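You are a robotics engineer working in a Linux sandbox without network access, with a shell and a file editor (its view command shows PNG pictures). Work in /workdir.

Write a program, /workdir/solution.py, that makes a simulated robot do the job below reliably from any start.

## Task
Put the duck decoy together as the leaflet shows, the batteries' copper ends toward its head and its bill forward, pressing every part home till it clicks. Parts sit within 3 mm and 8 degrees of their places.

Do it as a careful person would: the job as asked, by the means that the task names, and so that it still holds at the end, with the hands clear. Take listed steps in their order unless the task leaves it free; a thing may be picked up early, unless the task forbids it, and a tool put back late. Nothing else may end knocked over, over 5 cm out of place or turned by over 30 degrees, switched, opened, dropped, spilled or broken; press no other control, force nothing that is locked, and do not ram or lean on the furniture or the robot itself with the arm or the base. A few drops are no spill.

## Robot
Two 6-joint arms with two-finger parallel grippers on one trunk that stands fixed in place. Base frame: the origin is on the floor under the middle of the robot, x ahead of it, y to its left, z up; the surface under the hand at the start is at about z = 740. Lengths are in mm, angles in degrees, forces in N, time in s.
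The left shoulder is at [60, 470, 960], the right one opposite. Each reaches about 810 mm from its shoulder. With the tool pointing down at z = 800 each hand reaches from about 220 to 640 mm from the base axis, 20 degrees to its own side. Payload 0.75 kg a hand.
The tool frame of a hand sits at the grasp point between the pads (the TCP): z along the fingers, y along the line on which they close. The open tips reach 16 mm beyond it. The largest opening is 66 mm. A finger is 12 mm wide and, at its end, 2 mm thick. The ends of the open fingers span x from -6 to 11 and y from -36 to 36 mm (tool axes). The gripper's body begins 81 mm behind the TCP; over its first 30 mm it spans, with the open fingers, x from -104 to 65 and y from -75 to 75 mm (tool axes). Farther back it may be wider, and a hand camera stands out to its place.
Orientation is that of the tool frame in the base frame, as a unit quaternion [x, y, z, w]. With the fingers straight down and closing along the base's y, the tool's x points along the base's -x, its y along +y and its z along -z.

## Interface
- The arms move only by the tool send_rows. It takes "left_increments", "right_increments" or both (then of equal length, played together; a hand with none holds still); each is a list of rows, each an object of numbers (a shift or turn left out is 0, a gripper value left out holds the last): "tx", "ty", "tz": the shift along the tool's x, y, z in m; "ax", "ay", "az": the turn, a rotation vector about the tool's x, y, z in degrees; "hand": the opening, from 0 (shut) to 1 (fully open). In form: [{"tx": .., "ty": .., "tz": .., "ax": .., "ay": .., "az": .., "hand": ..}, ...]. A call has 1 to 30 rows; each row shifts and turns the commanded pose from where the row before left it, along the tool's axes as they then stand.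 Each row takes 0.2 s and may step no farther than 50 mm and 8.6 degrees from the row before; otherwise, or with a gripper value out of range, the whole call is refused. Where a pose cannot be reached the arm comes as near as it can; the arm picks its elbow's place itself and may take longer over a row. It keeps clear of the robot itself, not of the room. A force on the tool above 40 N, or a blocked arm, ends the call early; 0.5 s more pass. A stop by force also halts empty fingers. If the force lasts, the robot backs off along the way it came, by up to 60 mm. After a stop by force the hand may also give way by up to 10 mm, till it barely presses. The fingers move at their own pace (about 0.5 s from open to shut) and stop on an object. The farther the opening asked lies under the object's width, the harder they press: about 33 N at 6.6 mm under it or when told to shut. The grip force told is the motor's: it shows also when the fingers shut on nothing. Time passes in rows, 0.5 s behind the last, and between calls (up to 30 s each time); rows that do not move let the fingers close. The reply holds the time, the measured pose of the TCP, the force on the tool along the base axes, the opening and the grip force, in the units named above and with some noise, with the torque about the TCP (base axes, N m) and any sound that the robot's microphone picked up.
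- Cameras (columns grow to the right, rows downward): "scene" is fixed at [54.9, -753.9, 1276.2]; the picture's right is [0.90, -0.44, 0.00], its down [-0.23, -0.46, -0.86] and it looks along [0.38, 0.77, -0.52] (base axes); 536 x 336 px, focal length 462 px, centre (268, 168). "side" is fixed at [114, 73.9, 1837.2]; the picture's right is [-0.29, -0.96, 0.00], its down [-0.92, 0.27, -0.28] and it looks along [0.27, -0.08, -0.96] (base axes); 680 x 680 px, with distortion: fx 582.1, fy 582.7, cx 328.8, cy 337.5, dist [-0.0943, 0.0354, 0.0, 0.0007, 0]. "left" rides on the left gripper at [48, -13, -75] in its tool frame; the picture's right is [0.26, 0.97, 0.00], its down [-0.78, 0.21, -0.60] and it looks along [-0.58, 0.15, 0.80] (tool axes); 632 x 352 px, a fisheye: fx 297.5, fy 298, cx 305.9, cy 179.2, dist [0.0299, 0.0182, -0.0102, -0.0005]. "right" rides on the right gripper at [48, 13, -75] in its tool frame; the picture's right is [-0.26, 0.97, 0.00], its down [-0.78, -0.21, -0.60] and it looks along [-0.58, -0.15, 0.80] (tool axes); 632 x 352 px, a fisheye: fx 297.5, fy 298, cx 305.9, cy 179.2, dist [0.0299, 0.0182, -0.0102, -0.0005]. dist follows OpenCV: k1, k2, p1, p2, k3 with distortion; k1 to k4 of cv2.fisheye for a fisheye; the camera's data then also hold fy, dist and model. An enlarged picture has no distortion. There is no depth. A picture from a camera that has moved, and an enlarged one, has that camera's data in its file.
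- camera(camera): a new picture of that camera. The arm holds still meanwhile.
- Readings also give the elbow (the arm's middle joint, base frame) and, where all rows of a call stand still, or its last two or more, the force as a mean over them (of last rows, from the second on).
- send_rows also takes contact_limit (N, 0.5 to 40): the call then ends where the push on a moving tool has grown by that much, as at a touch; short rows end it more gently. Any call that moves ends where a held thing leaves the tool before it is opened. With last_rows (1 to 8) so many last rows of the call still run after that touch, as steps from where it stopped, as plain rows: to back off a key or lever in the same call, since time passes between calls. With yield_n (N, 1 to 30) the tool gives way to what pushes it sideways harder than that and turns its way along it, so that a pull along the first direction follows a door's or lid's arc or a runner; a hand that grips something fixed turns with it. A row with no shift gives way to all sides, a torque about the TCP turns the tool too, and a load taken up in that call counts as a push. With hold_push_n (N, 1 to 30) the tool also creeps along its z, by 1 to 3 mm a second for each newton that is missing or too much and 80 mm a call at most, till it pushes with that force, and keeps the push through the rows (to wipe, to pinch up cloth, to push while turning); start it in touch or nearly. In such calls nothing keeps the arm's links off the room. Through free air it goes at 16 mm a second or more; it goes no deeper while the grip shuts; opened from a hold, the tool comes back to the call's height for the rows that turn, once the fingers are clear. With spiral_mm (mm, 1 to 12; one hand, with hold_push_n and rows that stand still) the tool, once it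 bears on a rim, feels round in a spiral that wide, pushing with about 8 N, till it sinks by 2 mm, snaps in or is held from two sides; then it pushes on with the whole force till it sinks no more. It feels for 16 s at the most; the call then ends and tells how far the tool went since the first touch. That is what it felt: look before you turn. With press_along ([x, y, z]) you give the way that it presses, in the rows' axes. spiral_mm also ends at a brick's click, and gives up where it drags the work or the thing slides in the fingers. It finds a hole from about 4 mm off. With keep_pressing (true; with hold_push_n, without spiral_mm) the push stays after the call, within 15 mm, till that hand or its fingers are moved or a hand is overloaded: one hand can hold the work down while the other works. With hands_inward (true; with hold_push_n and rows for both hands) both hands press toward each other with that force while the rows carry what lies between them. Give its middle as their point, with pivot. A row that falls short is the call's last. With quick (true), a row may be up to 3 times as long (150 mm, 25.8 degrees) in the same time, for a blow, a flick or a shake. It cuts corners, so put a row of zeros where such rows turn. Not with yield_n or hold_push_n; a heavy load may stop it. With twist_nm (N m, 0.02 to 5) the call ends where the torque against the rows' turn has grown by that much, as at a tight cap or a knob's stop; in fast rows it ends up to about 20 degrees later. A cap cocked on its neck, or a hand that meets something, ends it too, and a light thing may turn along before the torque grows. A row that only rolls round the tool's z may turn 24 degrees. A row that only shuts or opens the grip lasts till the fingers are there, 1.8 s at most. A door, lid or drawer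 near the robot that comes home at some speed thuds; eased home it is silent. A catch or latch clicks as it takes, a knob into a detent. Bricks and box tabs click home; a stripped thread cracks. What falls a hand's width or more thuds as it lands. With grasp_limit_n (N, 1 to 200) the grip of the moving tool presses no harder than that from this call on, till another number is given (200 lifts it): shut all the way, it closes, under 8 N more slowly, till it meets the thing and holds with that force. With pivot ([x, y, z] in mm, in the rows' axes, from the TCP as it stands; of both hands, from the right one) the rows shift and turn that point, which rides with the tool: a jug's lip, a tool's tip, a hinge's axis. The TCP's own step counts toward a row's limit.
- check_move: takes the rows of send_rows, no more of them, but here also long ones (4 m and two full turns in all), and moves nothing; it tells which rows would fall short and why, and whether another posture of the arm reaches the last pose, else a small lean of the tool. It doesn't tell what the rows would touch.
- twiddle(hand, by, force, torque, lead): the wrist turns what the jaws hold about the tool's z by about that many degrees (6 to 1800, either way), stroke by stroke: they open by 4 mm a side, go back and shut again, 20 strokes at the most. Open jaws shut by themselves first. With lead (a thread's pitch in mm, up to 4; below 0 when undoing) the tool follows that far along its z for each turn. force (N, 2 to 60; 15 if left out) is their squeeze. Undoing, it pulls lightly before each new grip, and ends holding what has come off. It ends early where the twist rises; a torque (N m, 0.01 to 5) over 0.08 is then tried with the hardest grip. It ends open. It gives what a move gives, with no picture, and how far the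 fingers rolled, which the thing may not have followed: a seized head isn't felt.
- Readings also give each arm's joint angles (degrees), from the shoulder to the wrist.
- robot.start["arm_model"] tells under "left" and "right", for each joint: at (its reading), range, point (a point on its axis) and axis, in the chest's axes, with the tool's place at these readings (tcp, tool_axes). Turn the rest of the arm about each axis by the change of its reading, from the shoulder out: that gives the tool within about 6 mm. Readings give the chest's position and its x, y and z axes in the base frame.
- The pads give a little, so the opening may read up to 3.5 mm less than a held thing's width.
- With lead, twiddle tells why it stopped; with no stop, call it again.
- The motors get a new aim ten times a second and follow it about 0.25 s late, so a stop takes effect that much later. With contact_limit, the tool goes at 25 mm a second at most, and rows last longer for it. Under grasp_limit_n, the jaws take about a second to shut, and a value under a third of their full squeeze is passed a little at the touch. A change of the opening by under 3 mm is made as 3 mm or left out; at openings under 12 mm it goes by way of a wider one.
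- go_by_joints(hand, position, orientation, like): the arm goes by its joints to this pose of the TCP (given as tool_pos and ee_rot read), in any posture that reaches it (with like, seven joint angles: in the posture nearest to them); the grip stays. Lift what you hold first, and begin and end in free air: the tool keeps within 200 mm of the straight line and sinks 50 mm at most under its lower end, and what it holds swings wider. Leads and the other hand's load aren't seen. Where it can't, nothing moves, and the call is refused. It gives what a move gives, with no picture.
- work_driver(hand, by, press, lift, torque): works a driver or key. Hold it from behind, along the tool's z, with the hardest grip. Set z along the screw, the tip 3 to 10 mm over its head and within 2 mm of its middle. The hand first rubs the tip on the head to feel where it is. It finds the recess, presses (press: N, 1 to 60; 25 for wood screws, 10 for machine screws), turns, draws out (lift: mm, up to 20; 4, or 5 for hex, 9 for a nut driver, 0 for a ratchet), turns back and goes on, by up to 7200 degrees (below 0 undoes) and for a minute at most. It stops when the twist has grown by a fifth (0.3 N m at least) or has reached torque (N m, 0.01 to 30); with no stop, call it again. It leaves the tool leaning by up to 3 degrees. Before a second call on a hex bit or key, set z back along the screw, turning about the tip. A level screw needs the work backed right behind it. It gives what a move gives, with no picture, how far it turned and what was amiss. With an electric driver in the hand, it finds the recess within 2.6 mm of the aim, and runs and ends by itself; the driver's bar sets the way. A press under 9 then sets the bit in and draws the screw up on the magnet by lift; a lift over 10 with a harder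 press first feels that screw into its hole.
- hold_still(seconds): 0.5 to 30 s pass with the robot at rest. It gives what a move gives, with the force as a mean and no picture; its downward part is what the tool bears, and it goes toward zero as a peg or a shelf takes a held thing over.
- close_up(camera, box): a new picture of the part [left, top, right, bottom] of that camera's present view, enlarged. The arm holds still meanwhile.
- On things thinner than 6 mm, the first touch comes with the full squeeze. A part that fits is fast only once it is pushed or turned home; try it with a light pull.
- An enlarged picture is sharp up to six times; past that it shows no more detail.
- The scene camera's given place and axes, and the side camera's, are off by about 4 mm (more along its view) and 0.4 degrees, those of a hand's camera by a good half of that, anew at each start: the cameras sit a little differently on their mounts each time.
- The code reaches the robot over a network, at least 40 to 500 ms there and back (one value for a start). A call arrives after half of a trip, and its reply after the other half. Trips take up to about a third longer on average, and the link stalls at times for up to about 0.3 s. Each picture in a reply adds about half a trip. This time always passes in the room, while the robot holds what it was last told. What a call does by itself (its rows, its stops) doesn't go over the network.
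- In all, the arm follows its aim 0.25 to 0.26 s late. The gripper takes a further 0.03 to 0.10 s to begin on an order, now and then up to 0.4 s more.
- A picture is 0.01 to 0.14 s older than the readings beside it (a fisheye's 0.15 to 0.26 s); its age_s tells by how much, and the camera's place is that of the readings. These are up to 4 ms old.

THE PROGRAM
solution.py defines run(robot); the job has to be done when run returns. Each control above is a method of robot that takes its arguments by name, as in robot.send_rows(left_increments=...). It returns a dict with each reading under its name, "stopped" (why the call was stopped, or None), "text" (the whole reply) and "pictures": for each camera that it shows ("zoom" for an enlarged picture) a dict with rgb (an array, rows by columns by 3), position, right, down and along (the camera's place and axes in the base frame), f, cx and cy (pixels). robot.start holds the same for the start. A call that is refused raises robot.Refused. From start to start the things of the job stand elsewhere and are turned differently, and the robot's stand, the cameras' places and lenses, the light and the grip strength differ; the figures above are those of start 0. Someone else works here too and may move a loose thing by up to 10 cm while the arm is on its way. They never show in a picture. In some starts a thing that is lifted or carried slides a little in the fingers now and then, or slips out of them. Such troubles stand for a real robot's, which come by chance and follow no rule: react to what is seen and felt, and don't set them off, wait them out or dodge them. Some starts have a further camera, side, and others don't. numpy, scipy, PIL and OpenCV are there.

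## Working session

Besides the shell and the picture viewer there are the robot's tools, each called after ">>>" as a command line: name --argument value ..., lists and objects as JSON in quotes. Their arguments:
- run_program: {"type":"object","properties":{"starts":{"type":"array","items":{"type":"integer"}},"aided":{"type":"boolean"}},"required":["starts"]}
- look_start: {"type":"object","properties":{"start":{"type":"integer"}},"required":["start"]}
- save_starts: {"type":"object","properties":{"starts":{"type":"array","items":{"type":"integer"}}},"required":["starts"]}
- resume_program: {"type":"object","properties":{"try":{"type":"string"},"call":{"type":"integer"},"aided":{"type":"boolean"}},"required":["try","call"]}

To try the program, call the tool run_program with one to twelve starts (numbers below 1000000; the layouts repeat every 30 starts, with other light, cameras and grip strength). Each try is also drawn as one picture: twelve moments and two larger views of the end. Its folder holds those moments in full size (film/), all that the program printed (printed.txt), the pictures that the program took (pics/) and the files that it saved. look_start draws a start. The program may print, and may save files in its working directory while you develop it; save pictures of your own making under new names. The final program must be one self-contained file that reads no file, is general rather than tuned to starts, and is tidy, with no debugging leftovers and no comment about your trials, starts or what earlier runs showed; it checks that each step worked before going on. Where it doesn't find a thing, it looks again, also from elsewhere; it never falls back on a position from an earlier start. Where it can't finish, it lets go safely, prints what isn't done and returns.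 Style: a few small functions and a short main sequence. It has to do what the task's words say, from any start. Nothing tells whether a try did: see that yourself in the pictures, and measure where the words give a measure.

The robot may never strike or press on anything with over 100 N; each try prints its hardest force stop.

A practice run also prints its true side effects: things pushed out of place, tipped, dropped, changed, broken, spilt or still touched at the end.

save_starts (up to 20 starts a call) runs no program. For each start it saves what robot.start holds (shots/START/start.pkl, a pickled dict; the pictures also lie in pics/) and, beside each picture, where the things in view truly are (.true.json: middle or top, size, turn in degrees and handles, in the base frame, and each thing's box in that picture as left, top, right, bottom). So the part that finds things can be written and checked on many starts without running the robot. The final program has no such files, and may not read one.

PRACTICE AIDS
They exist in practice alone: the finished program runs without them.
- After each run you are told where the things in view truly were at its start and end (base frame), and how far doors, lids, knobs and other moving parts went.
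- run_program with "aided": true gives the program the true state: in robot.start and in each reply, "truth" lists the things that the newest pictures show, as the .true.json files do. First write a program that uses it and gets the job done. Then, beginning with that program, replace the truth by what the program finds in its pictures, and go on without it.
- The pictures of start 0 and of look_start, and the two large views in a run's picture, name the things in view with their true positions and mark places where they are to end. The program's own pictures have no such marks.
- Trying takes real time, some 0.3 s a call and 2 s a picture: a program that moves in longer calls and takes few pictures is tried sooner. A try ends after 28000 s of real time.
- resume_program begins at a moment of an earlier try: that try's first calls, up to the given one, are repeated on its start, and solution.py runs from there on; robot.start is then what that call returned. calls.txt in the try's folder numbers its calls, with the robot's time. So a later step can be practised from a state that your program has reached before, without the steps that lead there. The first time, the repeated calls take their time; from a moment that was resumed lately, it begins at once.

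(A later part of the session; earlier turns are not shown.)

View /workdir/w/side0.png

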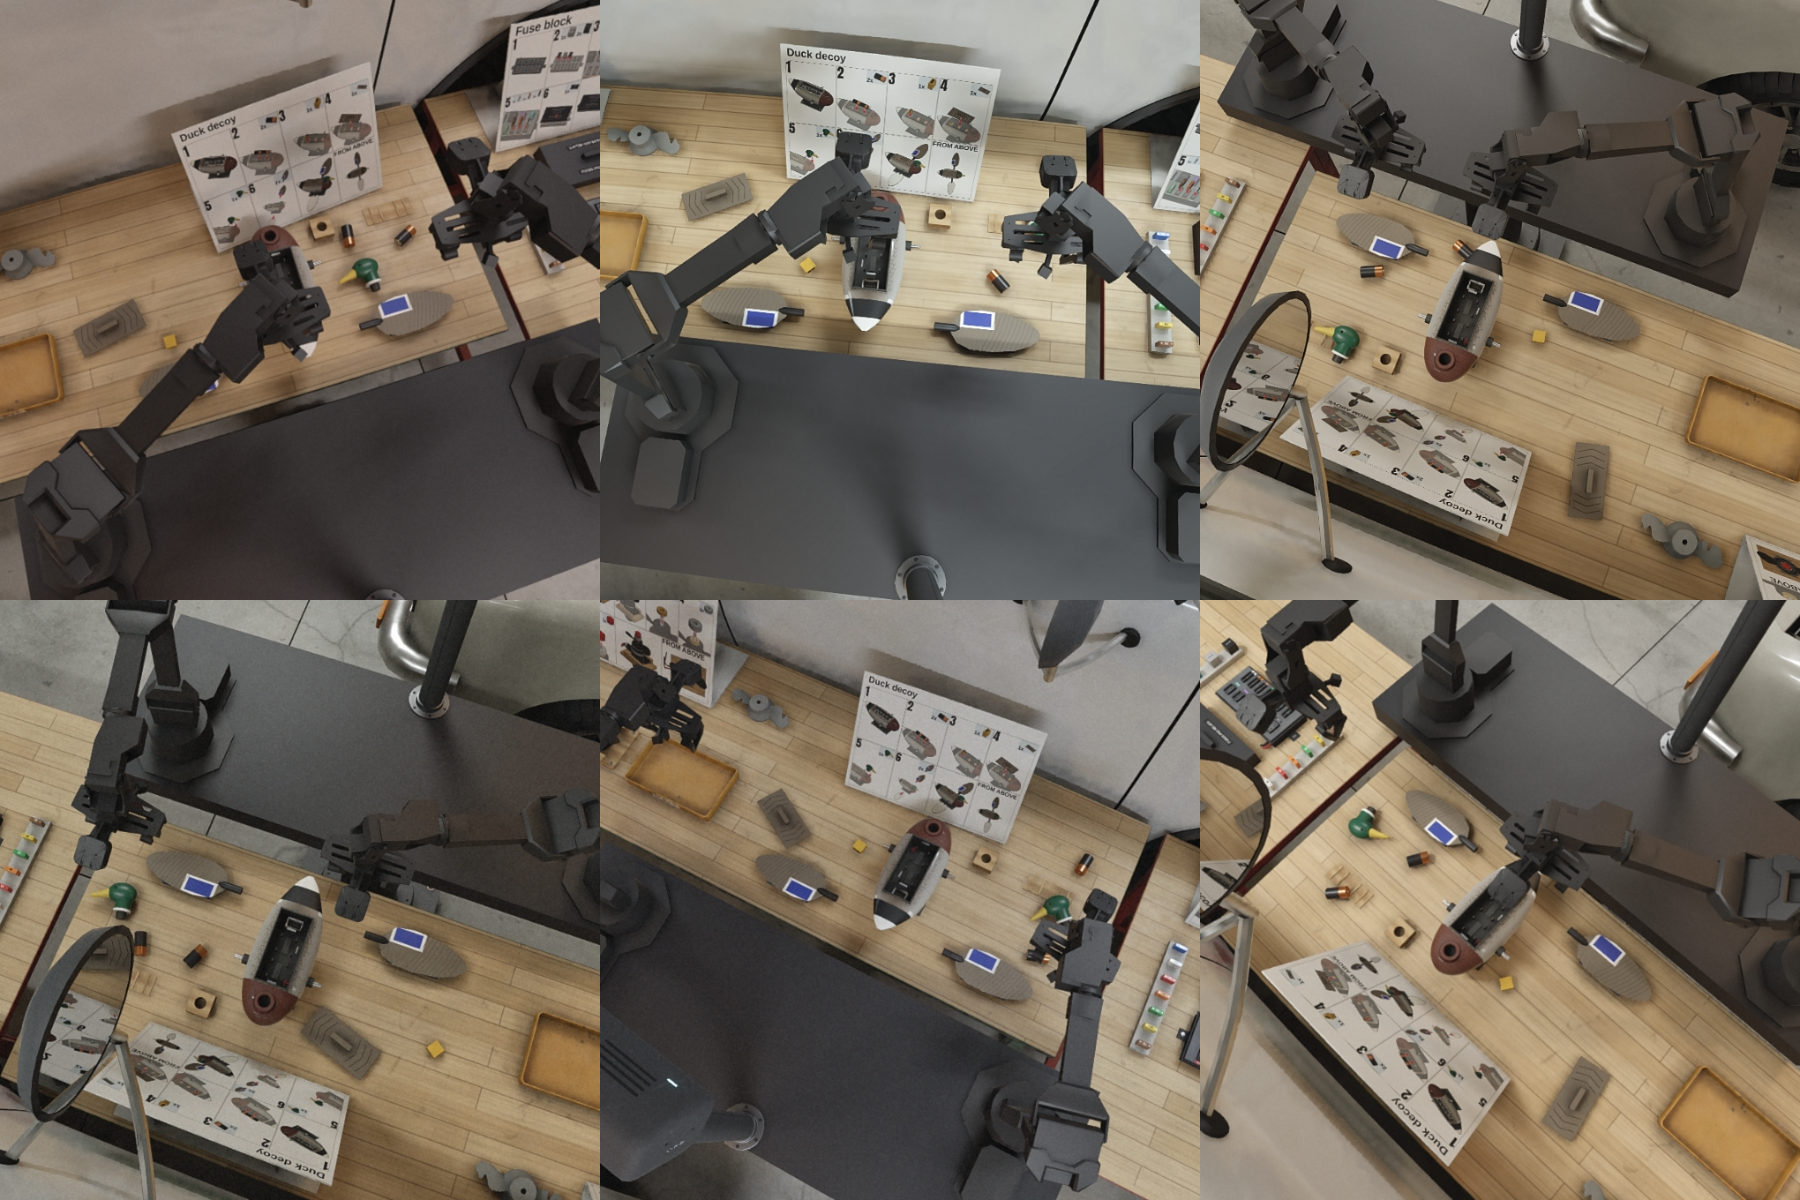

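```bash
cd /workdir; cat > solution.py <<'EOF'
import numpy as np, cv2
def run(robot):
    r=robot.close_up(camera="side", box=[370,150,570,350])
    print(r["text"]); print({k:(v if k!='rgb' else v.shape) for k,v in r["pictures"]["zoom"].items()})
    robot.close_up(camera="side", box=[380,170,490,280])
    robot.close_up(camera="side", box=[450,190,560,300])
    robot.close_up(camera="side", box=[300,310,460,470])
    robot.close_up(camera="side", box=[335,325,445,435])
    robot.close_up(camera="side", box=[420,330,530,440])
    robot.close_up(camera="side", box=[380,460,530,560])
    robot.close_up(camera="side", box=[150,360,300,460])
    print([m for m in dir(robot) if not m.startswith('_')])
EOF
python3 - <<'EOF'
import cv2
im=cv2.imread('/workdir/shots/4/pics/000_side.png'); cv2.imwrite('/workdir/w/a.png',im)
EOF
```

```text
(no output)
```

>>> look_start --start 4

```text
time_s: 0.0
left_tool_pos: [395.8, 470.5, 1036.9]
left_ee_rot: [0.0, 1.0, 0.0, -0.004]
left_force: [0.8, -0.2, 0.6]
left_torque: [-0.05, -0.01, -0.01]
left_grip_width: 65.9
left_grip_force: 0.1
left_joint angles: [-0.1, -4.0, 0.0, 99.1, 0.0, 85.3, -0.2]
left_elbow: [98.0, 469.9, 1263.0]
right_tool_pos: [311.3, -406.4, 1034.6]
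right_ee_rot: [-0.001, 1.0, -0.002, -0.004]
right_force: [-0.1, 0.0, 1.2]
right_torque: [0.01, 0.0, -0.02]
right_grip_width: 65.9
right_grip_force: 0.1
right_joint angles: [14.2, -18.3, 0.0, 113.9, 0.0, 84.9, 14.1]
right_elbow: [24.0, -479.0, 1264.0]
chest position: [0.0, 0.1, 960.1]
chest axes: [[1.0, 0.0, 0.0], [0.0, 1.0, 0.0], [0.0, 0.0, 1.0]]
pictures: runs/003_start4/pics/000_scene.png, runs/003_start4/pics/000_right.png, runs/003_start4/pics/000_left.png, runs/003_start4/pics/000_side.png
```

View /workdir/runs/003_start4/pics/000_side.png

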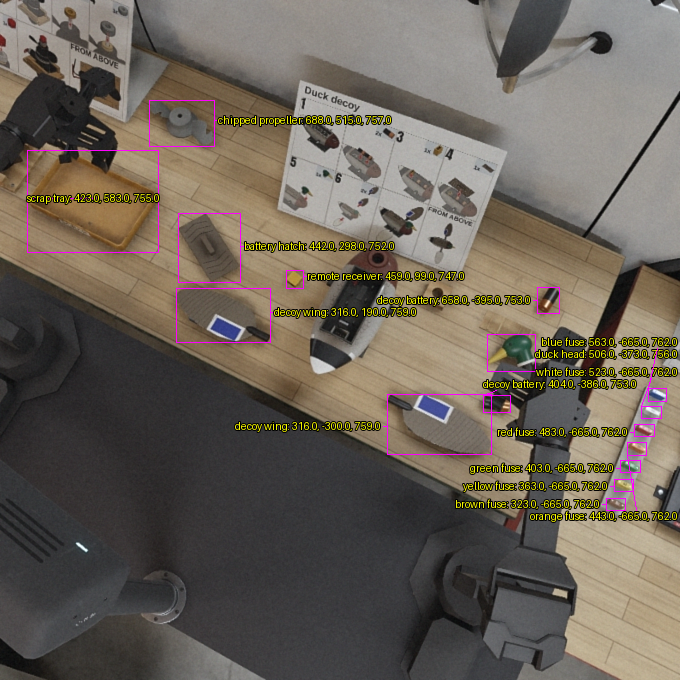

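View /workdir/runs/003_start4/pics/000_scene.png

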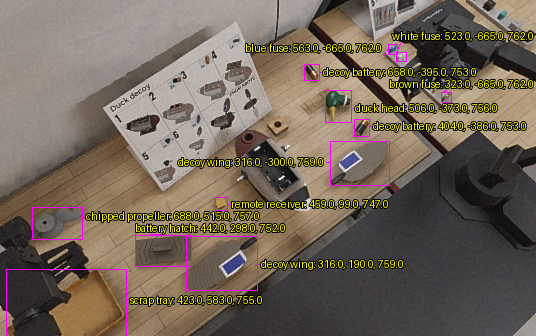

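```bash
cd /workdir; cat > solution.py <<'EOF'
import numpy as np, cv2
def run(robot):
    r=robot.close_up(camera="side", box=[275,70,515,280])
    print(r["text"]); print({k:(v if k!='rgb' else v.shape) for k,v in r["pictures"]["zoom"].items()})
    robot.close_up(camera="side", box=[290,90,410,210])
    robot.close_up(camera="side", box=[385,120,505,240])
    robot.close_up(camera="side", box=[275,150,395,240])
    robot.close_up(camera="side", box=[365,180,485,270])
    robot.close_up(camera="side", box=[290,245,420,375])
    robot.close_up(camera="side", box=[380,370,500,470])
    robot.close_up(camera="side", box=[170,200,320,350])
    robot.close_up(camera="side", box=[410,270,570,390])
    robot.close_up(camera="scene", box=[215,115,325,225])
    print([m for m in dir(robot) if not m.startswith('_')])
EOF
```

```text
(no output)
```

>>> run_program --starts '[4]' --aided true

```text
start 4: the program ran to its end; ended at 1 s after 10 calls; force stops 0; side effects: none; picture: runs/004_start4/film.png
truly, at the start (base frame, mm): decoy battery middle [404.0, -386.0, 753.0], turned -72.0 degrees; decoy battery middle [658.0, -395.0, 753.0], turned 173.0 degrees; remote receiver middle [459.0, 99.0, 747.0], turned -11.0 degrees; battery hatch middle [442.0, 298.0, 752.0], turned 59.0 degrees; duck head middle [506.0, -373.0, 756.0], turned 133.0 degrees; decoy wing middle [316.0, 190.0, 759.0], turned 0.0 degrees; decoy wing middle [316.0, -300.0, 759.0], turned 180.0 degrees; scrap tray middle [423.0, 583.0, 755.0], turned -90.0 degrees; brown fuse middle [323.0, -665.0, 762.0], turned 0.0 degrees; yellow fuse middle [363.0, -665.0, 762.0], turned 0.0 degrees; green fuse middle [403.0, -665.0, 762.0], turned 0.0 degrees; orange fuse middle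 [443.0, -665.0, 762.0], turned 0.0 degrees; chipped propeller middle [688.0, 515.0, 757.0], turned -90.0 degrees; red fuse middle [483.0, -665.0, 762.0], turned 0.0 degrees; white fuse middle [523.0, -665.0, 762.0], turned 0.0 degrees; blue fuse middle [563.0, -665.0, 762.0], turned 0.0 degrees
truly, at the end (base frame, mm): decoy battery middle [404.0, -386.0, 753.0], turned -72.0 degrees; decoy battery middle [658.0, -395.0, 753.0], turned 173.0 degrees; remote receiver middle [459.0, 99.0, 747.0], turned -11.0 degrees; battery hatch middle [442.0, 298.0, 752.0], turned 59.0 degrees; duck head middle [506.0, -373.0, 756.0], turned 133.0 degrees; decoy wing middle [316.0, 190.0, 759.0], turned 0.0 degrees; decoy wing middle [316.0, -300.0, 759.0], turned 180.0 degrees; scrap tray middle [423.0, 583.0, 755.0], turned -90.0 degrees; brown fuse middle [323.0, -665.0, 762.0], turned 0.0 degrees; yellow fuse middle [363.0, -665.0, 762.0], turned 0.0 degrees; green fuse middle [403.0, -665.0, 762.0], turned 0.0 degrees; orange fuse middle [443.0, -665.0, 762.0], turned 0.0 degrees; chipped propeller middle [688.0, 515.0, 757.0], turned -90.0 degrees; red fuse middle [483.0, -665.0, 762.0], turned 0.0 degrees; white fuse middle [523.0, -665.0, 762.0], turned 0.0 degrees; blue fuse middle [563.0, -665.0, 762.0], turned 0.0 degrees
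2.79 times; it has an f, cx and cy of its own
{'position': array([ -71.6, -265.4, 2201.6]), 'right': array([ 0.4605, -0.8877,  0.    ]), 'down': array([-0.8389, -0.4352, -0.3269]), 'along': array([ 0.2901,  0.1505, -0.9451]), 'f': 2111.4, 'cx': 152.0, 'cy': 799.2, 'age_s': 0.039, 'rgb': (680, 680, 3)}
['Refused', 'start']
```

```bash
cd /workdir; ls -R runs/004_start4; cat runs/004_start4/calls.txt
```

```text
runs/004_start4:
calls.txt
film
film.png
pics
printed.txt
solution.py

runs/004_start4/film:
00_0s.png
01_0s.png
02_0s.png
03_0s.png
04_0s.png
05_0s.png
06_1s.png
07_1s.png
08_1s.png
09_1s.png
10_1s.png
11_1s.png

runs/004_start4/pics:
000_left.json
000_left.png
000_right.json
000_right.png
000_scene.json
000_scene.png
000_side.json
000_side.png
001_zoom.json
001_zoom.png
002_zoom.json
002_zoom.png
003_zoom.json
003_zoom.png
004_zoom.json
004_zoom.png
005_zoom.json
005_zoom.png
006_zoom.json
006_zoom.png
007_zoom.json
007_zoom.png
008_zoom.json
008_zoom.png
009_zoom.json
009_zoom.png
010_zoom.json
010_zoom.png
1 0.1 s close_up
2 0.2 s close_up
3 0.3 s close_up
4 0.4 s close_up
5 0.5 s close_up
6 0.6 s close_up
7 0.7 s close_up
8 0.8 s close_up
9 0.9 s close_up
10 1.0 s close_up
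```

```bash
cd /workdir; cat > w/mont.py <<'EOF'
import sys,cv2,numpy as np
def mont(files,out,cols=3,w=None,label=True):
    ims=[cv2.imread(f) if isinstance(f,str) else f for f in files]
    if w: ims=[cv2.resize(i,(w,int(i.shape[0]*w/i.shape[1])),interpolation=cv2.INTER_AREA if w<i.shape[1] else cv2.INTER_CUBIC) for i in ims]
    H=max(i.shape[0] for i in ims);W=max(i.shape[1] for i in ims)
    rows=(len(ims)+cols-1)//cols
    o=np.zeros((rows*H,cols*W,3),np.uint8)
    for k,i in enumerate(ims):
        y,x=k//cols*H,k%cols*W
        o[y:y+i.shape[0],x:x+i.shape[1]]=i
        if label and isinstance(files[k],str):
            cv2.putText(o,files[k].split('/')[-1][:-4],(x+4,y+14),0,0.5,(0,255,255),1)
    cv2.imwrite(out,o)
if __name__=='__main__':
    mont(sys.argv[4:],sys.argv[1],int(sys.argv[2]),int(sys.argv[3]) or None)
EOF
python3 w/mont.py w/a.png 2 0 runs/004_start4/pics/00[2-5]_zoom.png; python3 w/mont.py w/b.png 3 600 runs/004_start4/pics/00[6-9]_zoom.png runs/004_start4/pics/010_zoom.png
```

```text
(no output)
```

View /workdir/w/a.png

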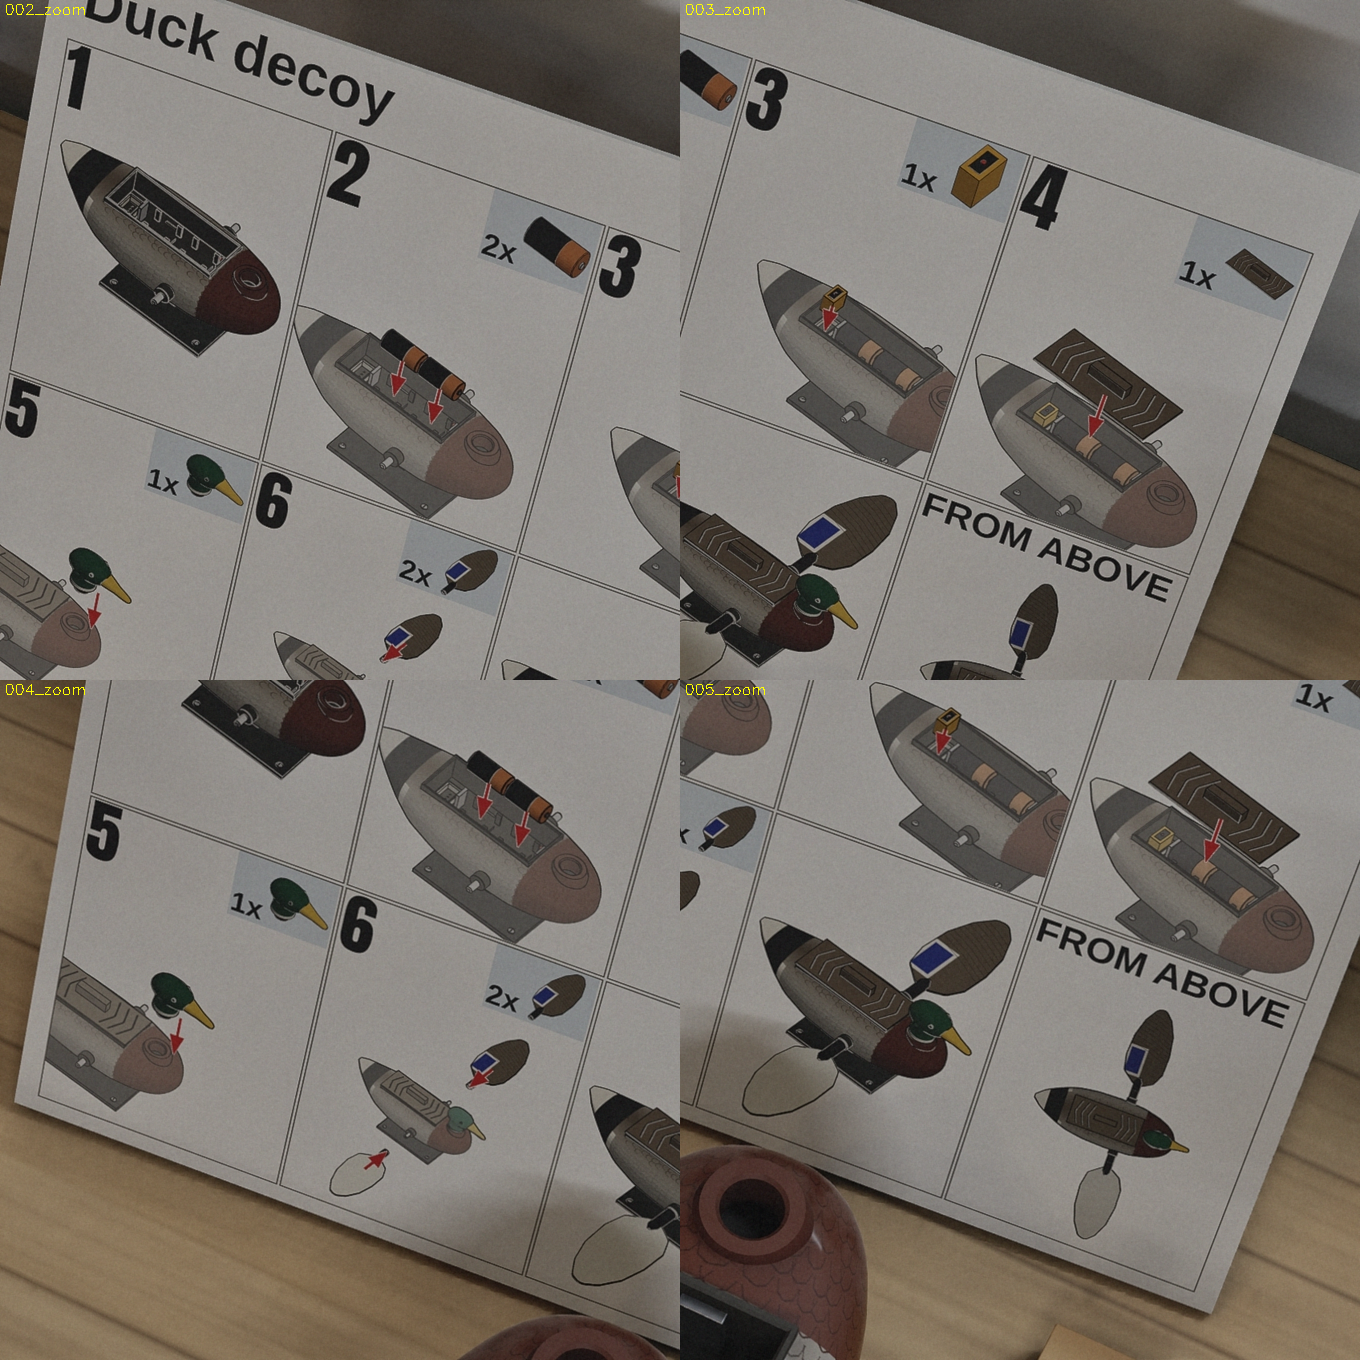

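View /workdir/w/b.png

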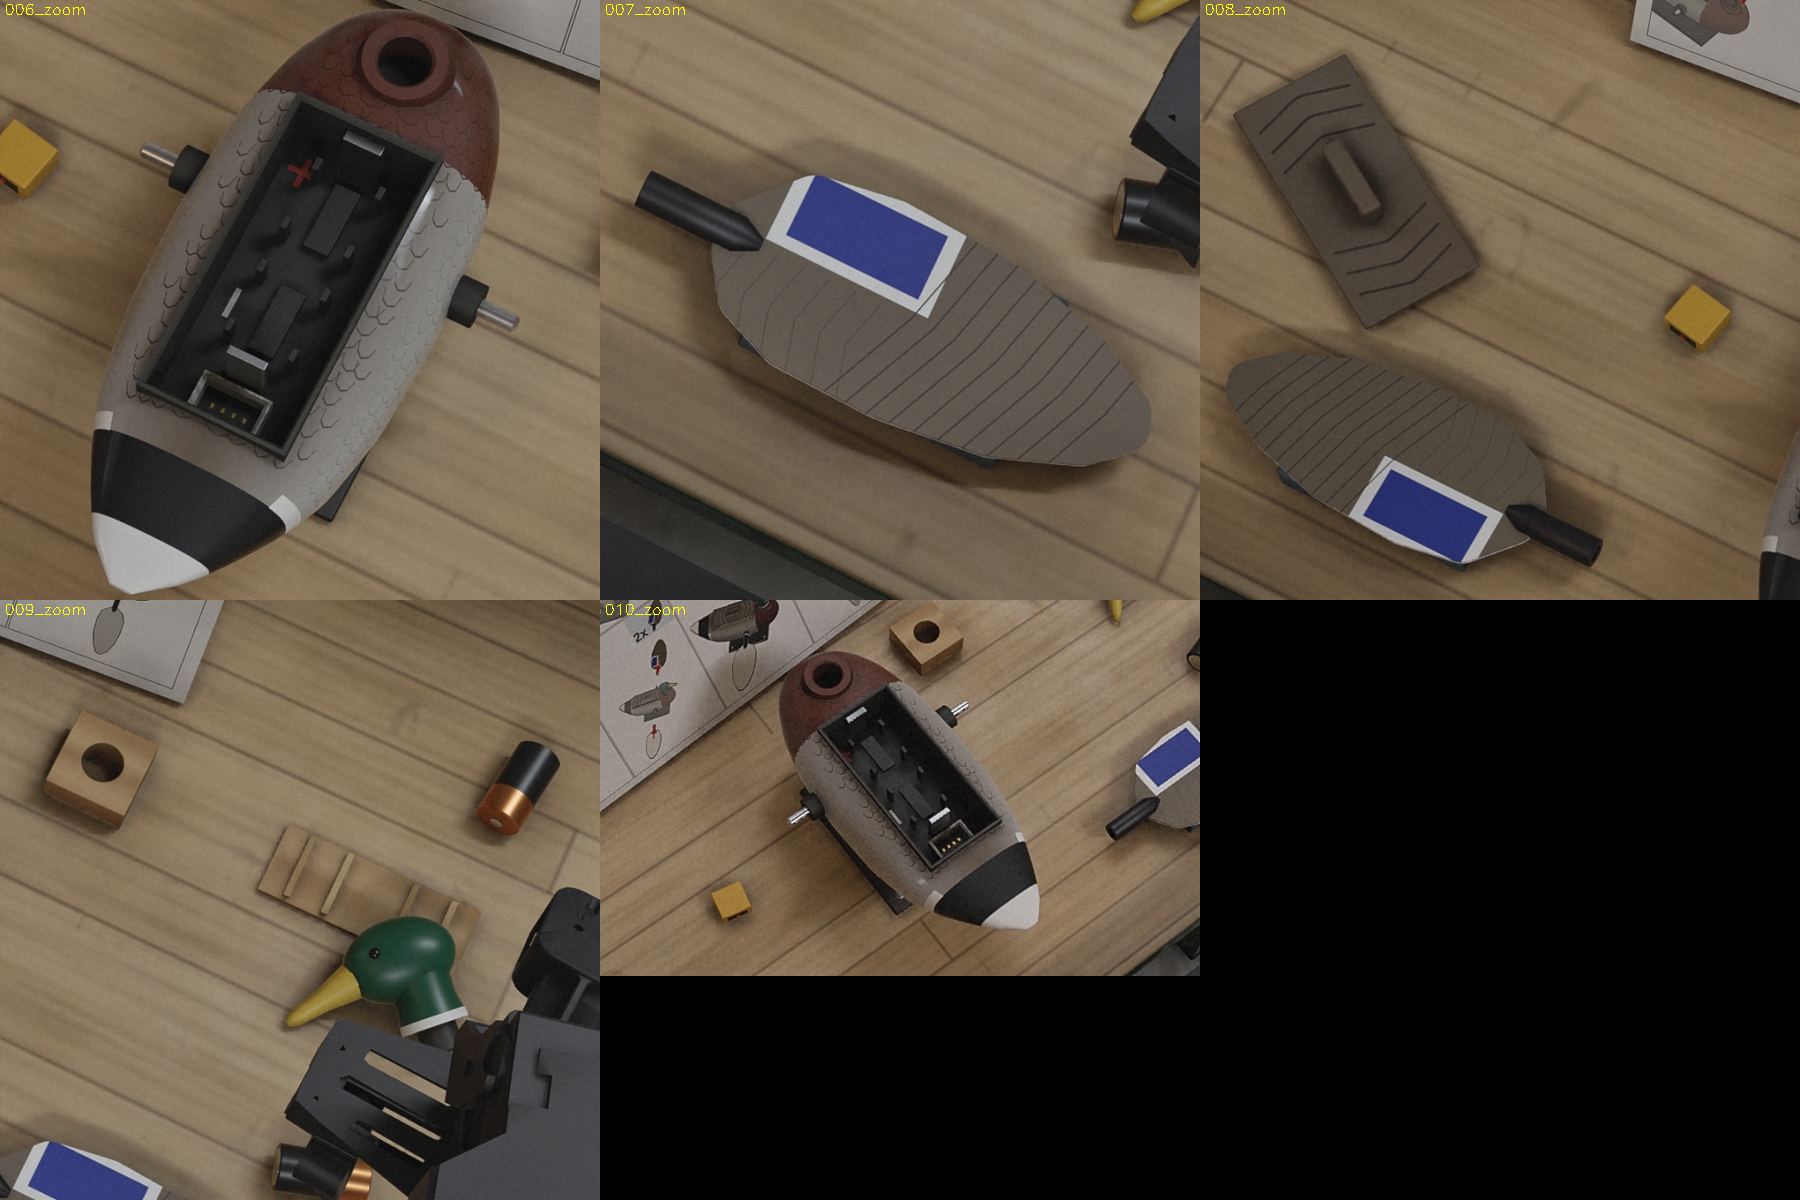

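```bash
cd /workdir; python3 -c "
import pickle,numpy as np
for s in range(0,30,1):
    d=pickle.load(open(f'shots/{s}/start.pkl','rb'))
    m=d['arm_model']
    p=d['pictures']
    print(s,m['left']['point'][1],m['right']['point'][1],[ (c,p[c]['f'],p[c]['cx'],p[c]['cy']) for c in ('left','right','scene')], p['left']['dist'])
"
python3 w/mont.py w/a.png 3 0 shots/{1,2,3,4,5,6}/pics/000_left.png shots/{1,2,3,4,5,6}/pics/000_right.png
```

```text
0 [60.0, 470.0, 0.0] [60.0, -470.0, 0.0] [('left', 297.5, 305.9, 179.2), ('right', 297.5, 305.9, 179.2), ('scene', 461.6, 268.0, 168.0)] [ 0.0299  0.0182 -0.0102 -0.0005]
1 [60.0, 470.0, 0.0] [60.0, -470.0, 0.0] [('left', 297.5, 305.9, 179.2), ('right', 297.5, 305.9, 179.2), ('scene', 330.2, 268.0, 168.0)] [ 0.0299  0.0182 -0.0102 -0.0005]
2 [60.0, 470.0, 0.0] [60.0, -470.0, 0.0] [('left', 297.5, 305.9, 179.2), ('right', 297.5, 305.9, 179.2), ('scene', 424.5, 268.0, 168.0)] [ 0.0299  0.0182 -0.0102 -0.0005]
3 [60.0, 470.0, 0.0] [60.0, -470.0, 0.0] [('left', 297.5, 305.9, 179.2), ('right', 297.5, 305.9, 179.2), ('scene', 426.1, 268.0, 168.0)] [ 0.0299  0.0182 -0.0102 -0.0005]
4 [60.0, 470.0, 0.0] [60.0, -470.0, 0.0] [('left', 297.5, 305.9, 179.2), ('right', 297.5, 305.9, 179.2), ('scene', 421.3, 268.0, 168.0)] [ 0.0299  0.0182 -0.0102 -0.0005]
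5 [60.0, 470.0, 0.0] [60.0, -470.0, 0.0] [('left', 297.5, 305.9, 179.2), ('right', 297.5, 305.9, 179.2), ('scene', 361.1, 268.0, 168.0)] [ 0.0299  0.0182 -0.0102 -0.0005]
6 [60.0, 470.0, 0.0] [60.0, -470.0, 0.0] [('left', 297.5, 305.9, 179.2), ('right', 297.5, 305.9, 179.2), ('scene', 446.3, 268.0, 168.0)] [ 0.0299  0.0182 -0.0102 -0.0005]
7 [60.0, 470.0, 0.0] [60.0, -470.0, 0.0] [('left', 297.5, 305.9, 179.2), ('right', 297.5, 305.9, 179.2), ('scene', 371.3, 268.0, 168.0)] [ 0.0299  0.0182 -0.0102 -0.0005]
8 [60.0, 470.0, 0.0] [60.0, -470.0, 0.0] [('left', 297.5, 305.9, 179.2), ('right', 297.5, 305.9, 179.2), ('scene', 383.6, 268.0, 168.0)] [ 0.0299  0.0182 -0.0102 -0.0005]
9 [60.0, 470.0, 0.0] [60.0, -470.0, 0.0] [('left', 297.5, 305.9, 179.2), ('right', 297.5, 305.9, 179.2), ('scene', 461.6, 268.0, 168.0)] [ 0.0299  0.0182 -0.0102 -0.0005]
10 [60.0, 470.0, 0.0] [60.0, -470.0, 0.0] [('left', 297.5, 305.9, 179.2), ('right', 297.5, 305.9, 179.2), ('scene', 369.6, 268.0, 168.0)] [ 0.0299  0.0182 -0.0102 -0.0005]
11 [60.0, 470.0, 0.0] [60.0, -470.0, 0.0] [('left', 297.5, 305.9, 179.2), ('right', 297.5, 305.9, 179.2), ('scene', 259.0, 268.0, 168.0)] [ 0.0299  0.0182 -0.0102 -0.0005]
12 [60.0, 470.0, 0.0] [60.0, -470.0, 0.0] [('left', 297.5, 305.9, 179.2), ('right', 297.5, 305.9, 179.2), ('scene', 415.3, 268.0, 168.0)] [ 0.0299  0.0182 -0.0102 -0.0005]
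13 [60.0, 470.0, 0.0] [60.0, -470.0, 0.0] [('left', 297.5, 305.9, 179.2), ('right', 297.5, 305.9, 179.2), ('scene', 432.4, 268.0, 168.0)] [ 0.0299  0.0182 -0.0102 -0.0005]
14 [60.0, 470.0, 0.0] [60.0, -470.0, 0.0] [('left', 297.5, 305.9, 179.2), ('right', 297.5, 305.9, 179.2), ('scene', 439.3, 268.0, 168.0)] [ 0.0299  0.0182 -0.0102 -0.0005]
15 [60.0, 470.0, 0.0] [60.0, -470.0, 0.0] [('left', 297.5, 305.9, 179.2), ('right', 297.5, 305.9, 179.2), ('scene', 461.6, 268.0, 168.0)] [ 0.0299  0.0182 -0.0102 -0.0005]
16 [60.0, 470.0, 0.0] [60.0, -470.0, 0.0] [('left', 297.5, 305.9, 179.2), ('right', 297.5, 305.9, 179.2), ('scene', 461.6, 268.0, 168.0)] [ 0.0299  0.0182 -0.0102 -0.0005]
17 [60.0, 470.0, 0.0] [60.0, -470.0, 0.0] [('left', 297.5, 305.9, 179.2), ('right', 297.5, 305.9, 179.2), ('scene', 424.4, 268.0, 168.0)] [ 0.0299  0.0182 -0.0102 -0.0005]
18 [60.0, 470.0, 0.0] [60.0, -470.0, 0.0] [('left', 297.5, 305.9, 179.2), ('right', 297.5, 305.9, 179.2), ('scene', 341.5, 268.0, 168.0)] [ 0.0299  0.0182 -0.0102 -0.0005]
19 [60.0, 470.0, 0.0] [60.0, -470.0, 0.0] [('left', 297.5, 305.9, 179.2), ('right', 297.5, 305.9, 179.2), ('scene', 386.3, 268.0, 168.0)] [ 0.0299  0.0182 -0.0102 -0.0005]
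20 [60.0, 470.0, 0.0] [60.0, -470.0, 0.0] [('left', 297.5, 305.9, 179.2), ('right', 297.5, 305.9, 179.2), ('scene', 461.6, 268.0, 168.0)] [ 0.0299  0.0182 -0.0102 -0.0005]
21 [60.0, 470.0, 0.0] [60.0, -470.0, 0.0] [('left', 297.5, 305.9, 179.2), ('right', 297.5, 305.9, 179.2), ('scene', 361.2, 268.0, 168.0)] [ 0.0299  0.0182 -0.0102 -0.0005]
22 [60.0, 470.0, 0.0] [60.0, -470.0, 0.0] [('left', 297.5, 305.9, 179.2), ('right', 297.5, 305.9, 179.2), ('scene', 461.6, 268.0, 168.0)] [ 0.0299  0.0182 -0.0102 -0.0005]
23 [60.0, 470.0, 0.0] [60.0, -470.0, 0.0] [('left', 297.5, 305.9, 179.2), ('right', 297.5, 305.9, 179.2), ('scene', 303.1, 268.0, 168.0)] [ 0.0299  0.0182 -0.0102 -0.0005]
24 [60.0, 470.0, 0.0] [60.0, -470.0, 0.0] [('left', 297.5, 305.9, 179.2), ('right', 297.5, 305.9, 179.2), ('scene', 461.6, 268.0, 168.0)] [ 0.0299  0.0182 -0.0102 -0.0005]
25 [60.0, 470.0, 0.0] [60.0, -470.0, 0.0] [('left', 297.5, 305.9, 179.2), ('right', 297.5, 305.9, 179.2), ('scene', 340.2, 268.0, 168.0)] [ 0.0299  0.0182 -0.0102 -0.0005]
26 [60.0, 470.0, 0.0] [60.0, -470.0, 0.0] [('left', 297.5, 305.9, 179.2), ('right', 297.5, 305.9, 179.2), ('scene', 461.6, 268.0, 168.0)] [ 0.0299  0.0182 -0.0102 -0.0005]
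27 [60.0, 470.0, 0.0] [60.0, -470.0, 0.0] [('left', 297.5, 305.9, 179.2), ('right', 297.5, 305.9, 179.2), ('scene', 314.5, 268.0, 168.0)] [ 0.0299  0.0182 -0.0102 -0.0005]
28 [60.0, 470.0, 0.0] [60.0, -470.0, 0.0] [('left', 297.5, 305.9, 179.2), ('right', 297.5, 305.9, 179.2), ('scene', 461.6, 268.0, 168.0)] [ 0.0299  0.0182 -0.0102 -0.0005]
29 [60.0, 470.0, 0.0] [60.0, -470.0, 0.0] [('left', 297.5, 305.9, 179.2), ('right', 297.5, 305.9, 179.2), ('scene', 432.5, 268.0, 168.0)] [ 0.0299  0.0182 -0.0102 -0.0005]
```

View /workdir/w/a.png

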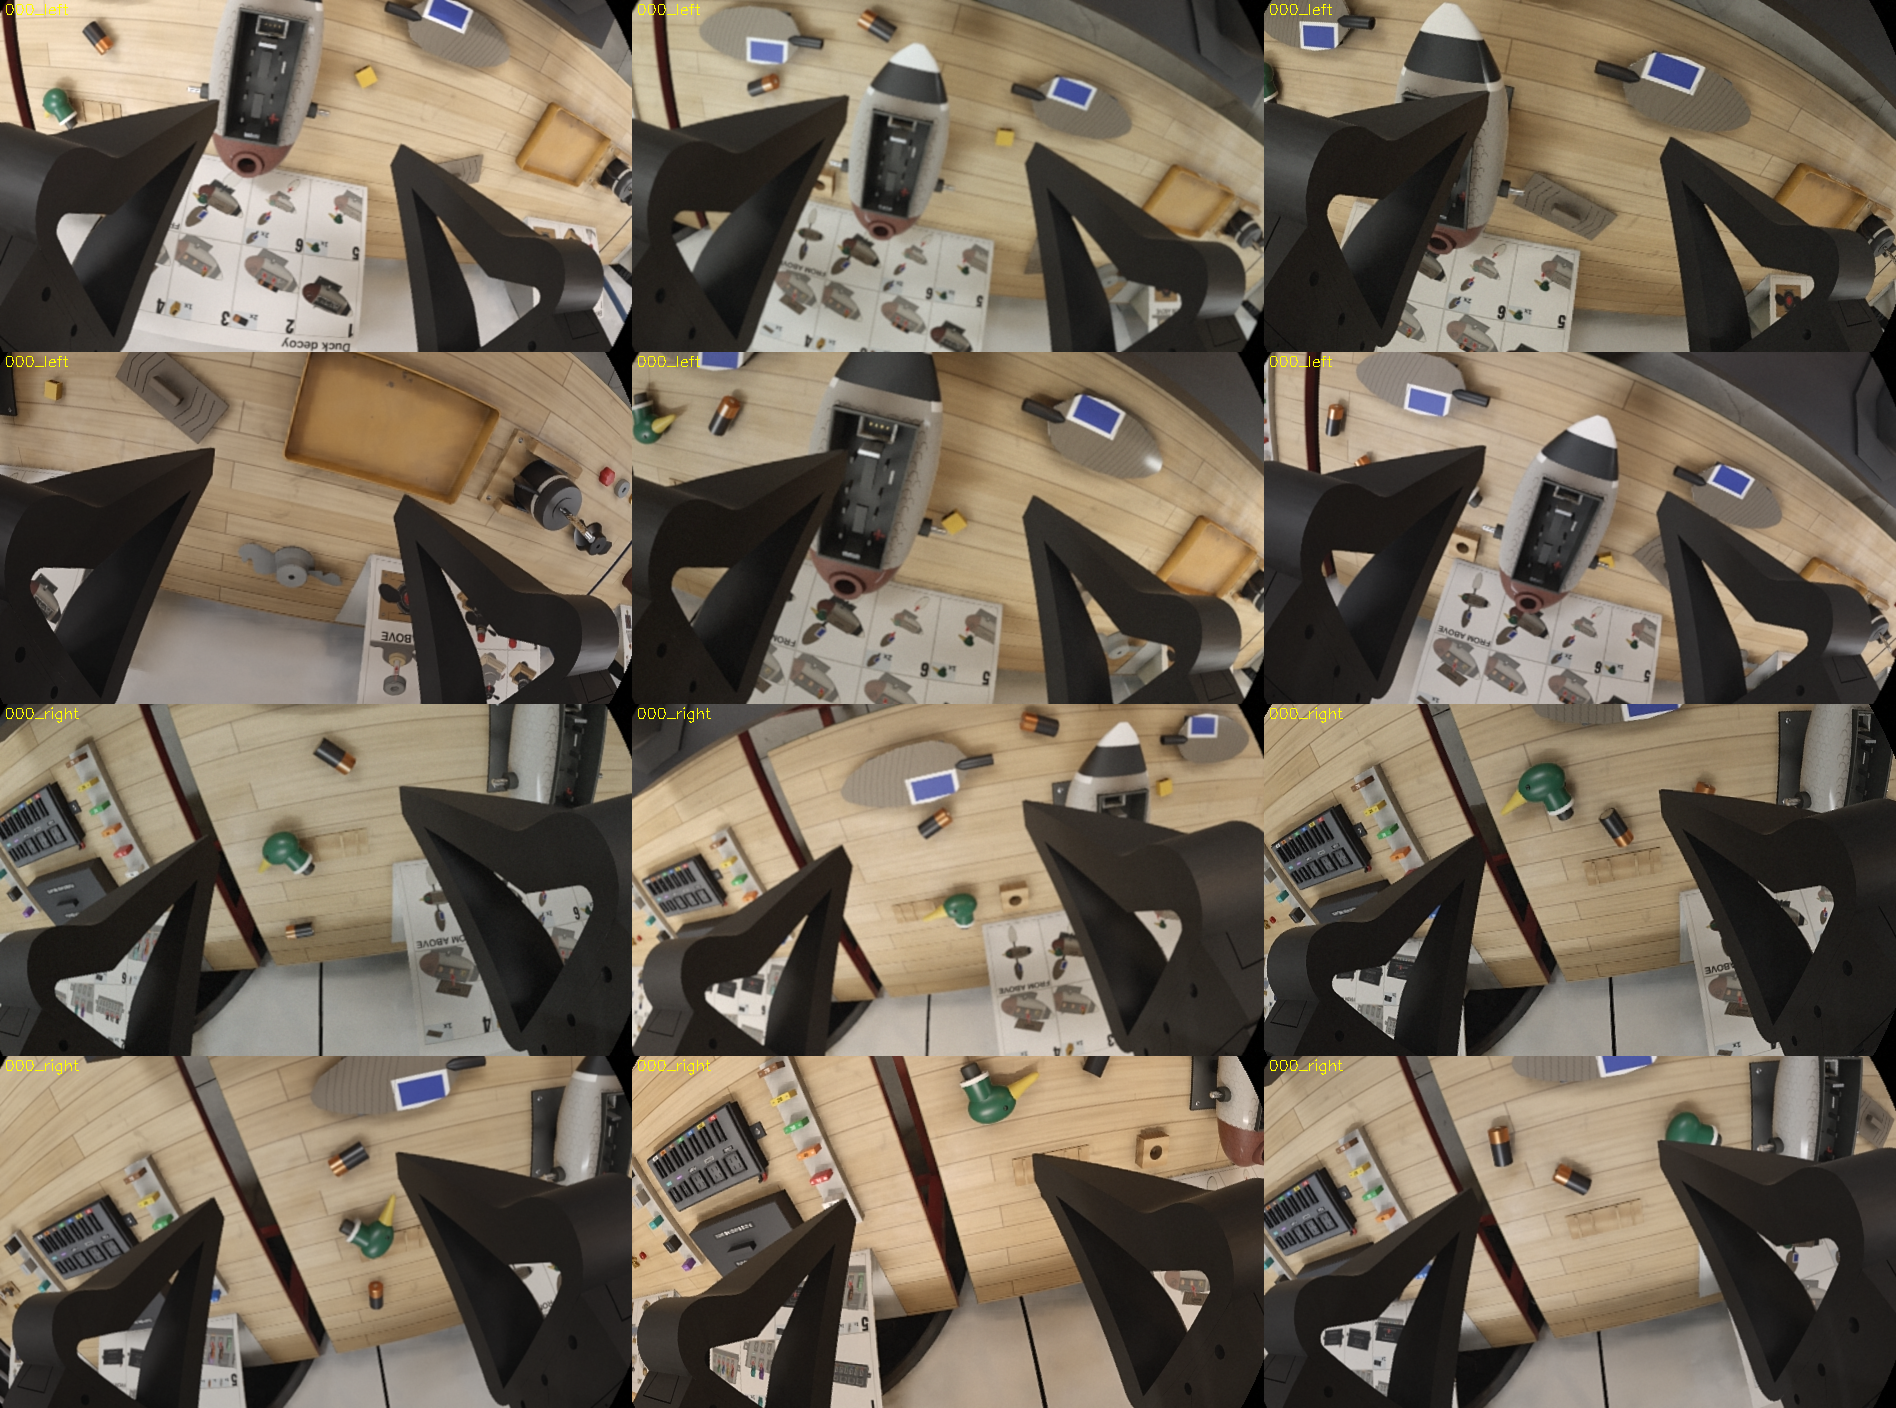

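```bash
cd /workdir; cat > w/base0.py <<'EOF'
import numpy as np, cv2, pickle, time
from scipy.spatial.transform import Rotation as Rot
LOG=[]
def pose(R,p):
    T=np.eye(4);T[:3,:3]=R;T[:3,3]=p;return T
def rv(x,y,z): return Rot.from_rotvec([x,y,z],degrees=True).as_matrix()
DOWN=np.diag([-1.,1,-1])
def tool(r,h): return pose(Rot.from_quat(r[h+'_ee_rot']).as_matrix(),r[h+'_tool_pos'])
def down(p,yaw=0,pitch=0,roll=0): return pose(rv(0,0,yaw)@rv(0,pitch,0)@rv(roll,0,0)@DOWN,p)
def log(kind,r,**k):
    d={a:b for a,b in r.items() if a not in('pictures','text')}
    d['pics']={c:{a:b for a,b in p.items() if a!='rgb'} for c,p in r.get('pictures',{}).items()}
    d['kind']=kind;d.update(k);LOG.append(d)
    pickle.dump(LOG,open('log.pkl','wb'))
def rows_to(A,B,step=25,turn=6,extra=0):
    w=Rot.from_matrix(A[:3,:3].T@B[:3,:3]).as_rotvec()
    n=int(max(1,np.ceil(np.linalg.norm(B[:3,3]-A[:3,3])/step),np.ceil(np.degrees(np.linalg.norm(w))/turn)))
    out=[]
    for i in range(n):
        R=A[:3,:3]@Rot.from_rotvec(w*i/n).as_matrix()
        t=R.T@(B[:3,3]-A[:3,3])/n/1000; a=np.degrees(w)/n
        out.append(dict(tx=t[0],ty=t[1],tz=t[2],ax=a[0],ay=a[1],az=a[2]))
    return [{k:float(v) for k,v in r.items()} for r in out]+[{}]*extra
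def show(tag,r,h,T=None):
    M=tool(r,h)
    s=''
    if T is not None:
        s=f"err {np.round(M[:3,3]-T[:3,3],1)} {np.round(Rot.from_matrix(M[:3,:3]@T[:3,:3].T).as_rotvec(degrees=True),2)}"
    print(tag,r['time_s'],r[h+'_tool_pos'],s,'F',r[h+'_force'],'q',r[h+'_joint angles'],'g',r[h+'_grip_width'],r.get('stopped'),list(r.get('pictures',{})))
EOF
cat w/base0.py > solution.py; cat >> solution.py <<'EOF'
def run(robot):
    h='right'
    r=robot.start; log('start',r)
    C=tool(r,h)
    def go(T,**k):
        nonlocal C
        rows=rows_to(C,T,**k)
        for i in range(0,len(rows),30):
            r=robot.send_rows(**{h+'_increments':rows[i:i+30]}); log('move',r,cmd=T)
        C=T; show('go',r,h,T); return r
    r=go(down([400,-250,1000])); print(r['text'])
    for i in range(3):
        r=robot.send_rows(right_increments=[{}]); show('zero',r,h,C)
    r=robot.hold_still(seconds=1); show('still',r,h,C); print(r['text'])
    r=go(down([450,-55,960]))
    r=robot.camera(camera='right'); log('cam',r); print(r['text'])
    r=robot.close_up(camera='right',box=[150,0,480,200]); log('zoom',r); print(r['text'],LOG[-1]['pics'])
    for d in ([2,0,0],[4,0,0],[6,0,0],[4,0,0],[2,0,0],[0,0,0],[0,2,0],[0,4,0],[0,6,0],[0,4,0],[0,2,0],[0,0,0],[0,0,2],[0,0,4],[0,0,6],[0,0,4],[0,0,2],[0,0,0],[0,0,-2],[0,0,-4]):
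        go(down(np.array([450,-55,960])+d))
    r=go(down([450,-55,900]))
    r=robot.camera(camera='right'); log('cam',r)
    r=robot.close_up(camera='right',box=[150,0,480,200]); log('zoom',r)
    r=robot.close_up(camera='right',box=[0,0,632,352]); log('zoom',r); print(r['text'],LOG[-1]['pics'])
    r=robot.close_up(camera='scene',box=[200,80,340,220]); log('zoom',r)
    r=robot.check_move(right_increments=[dict(tx=-0.4)]); print(r)
EOF
```

```text
(no output)
```

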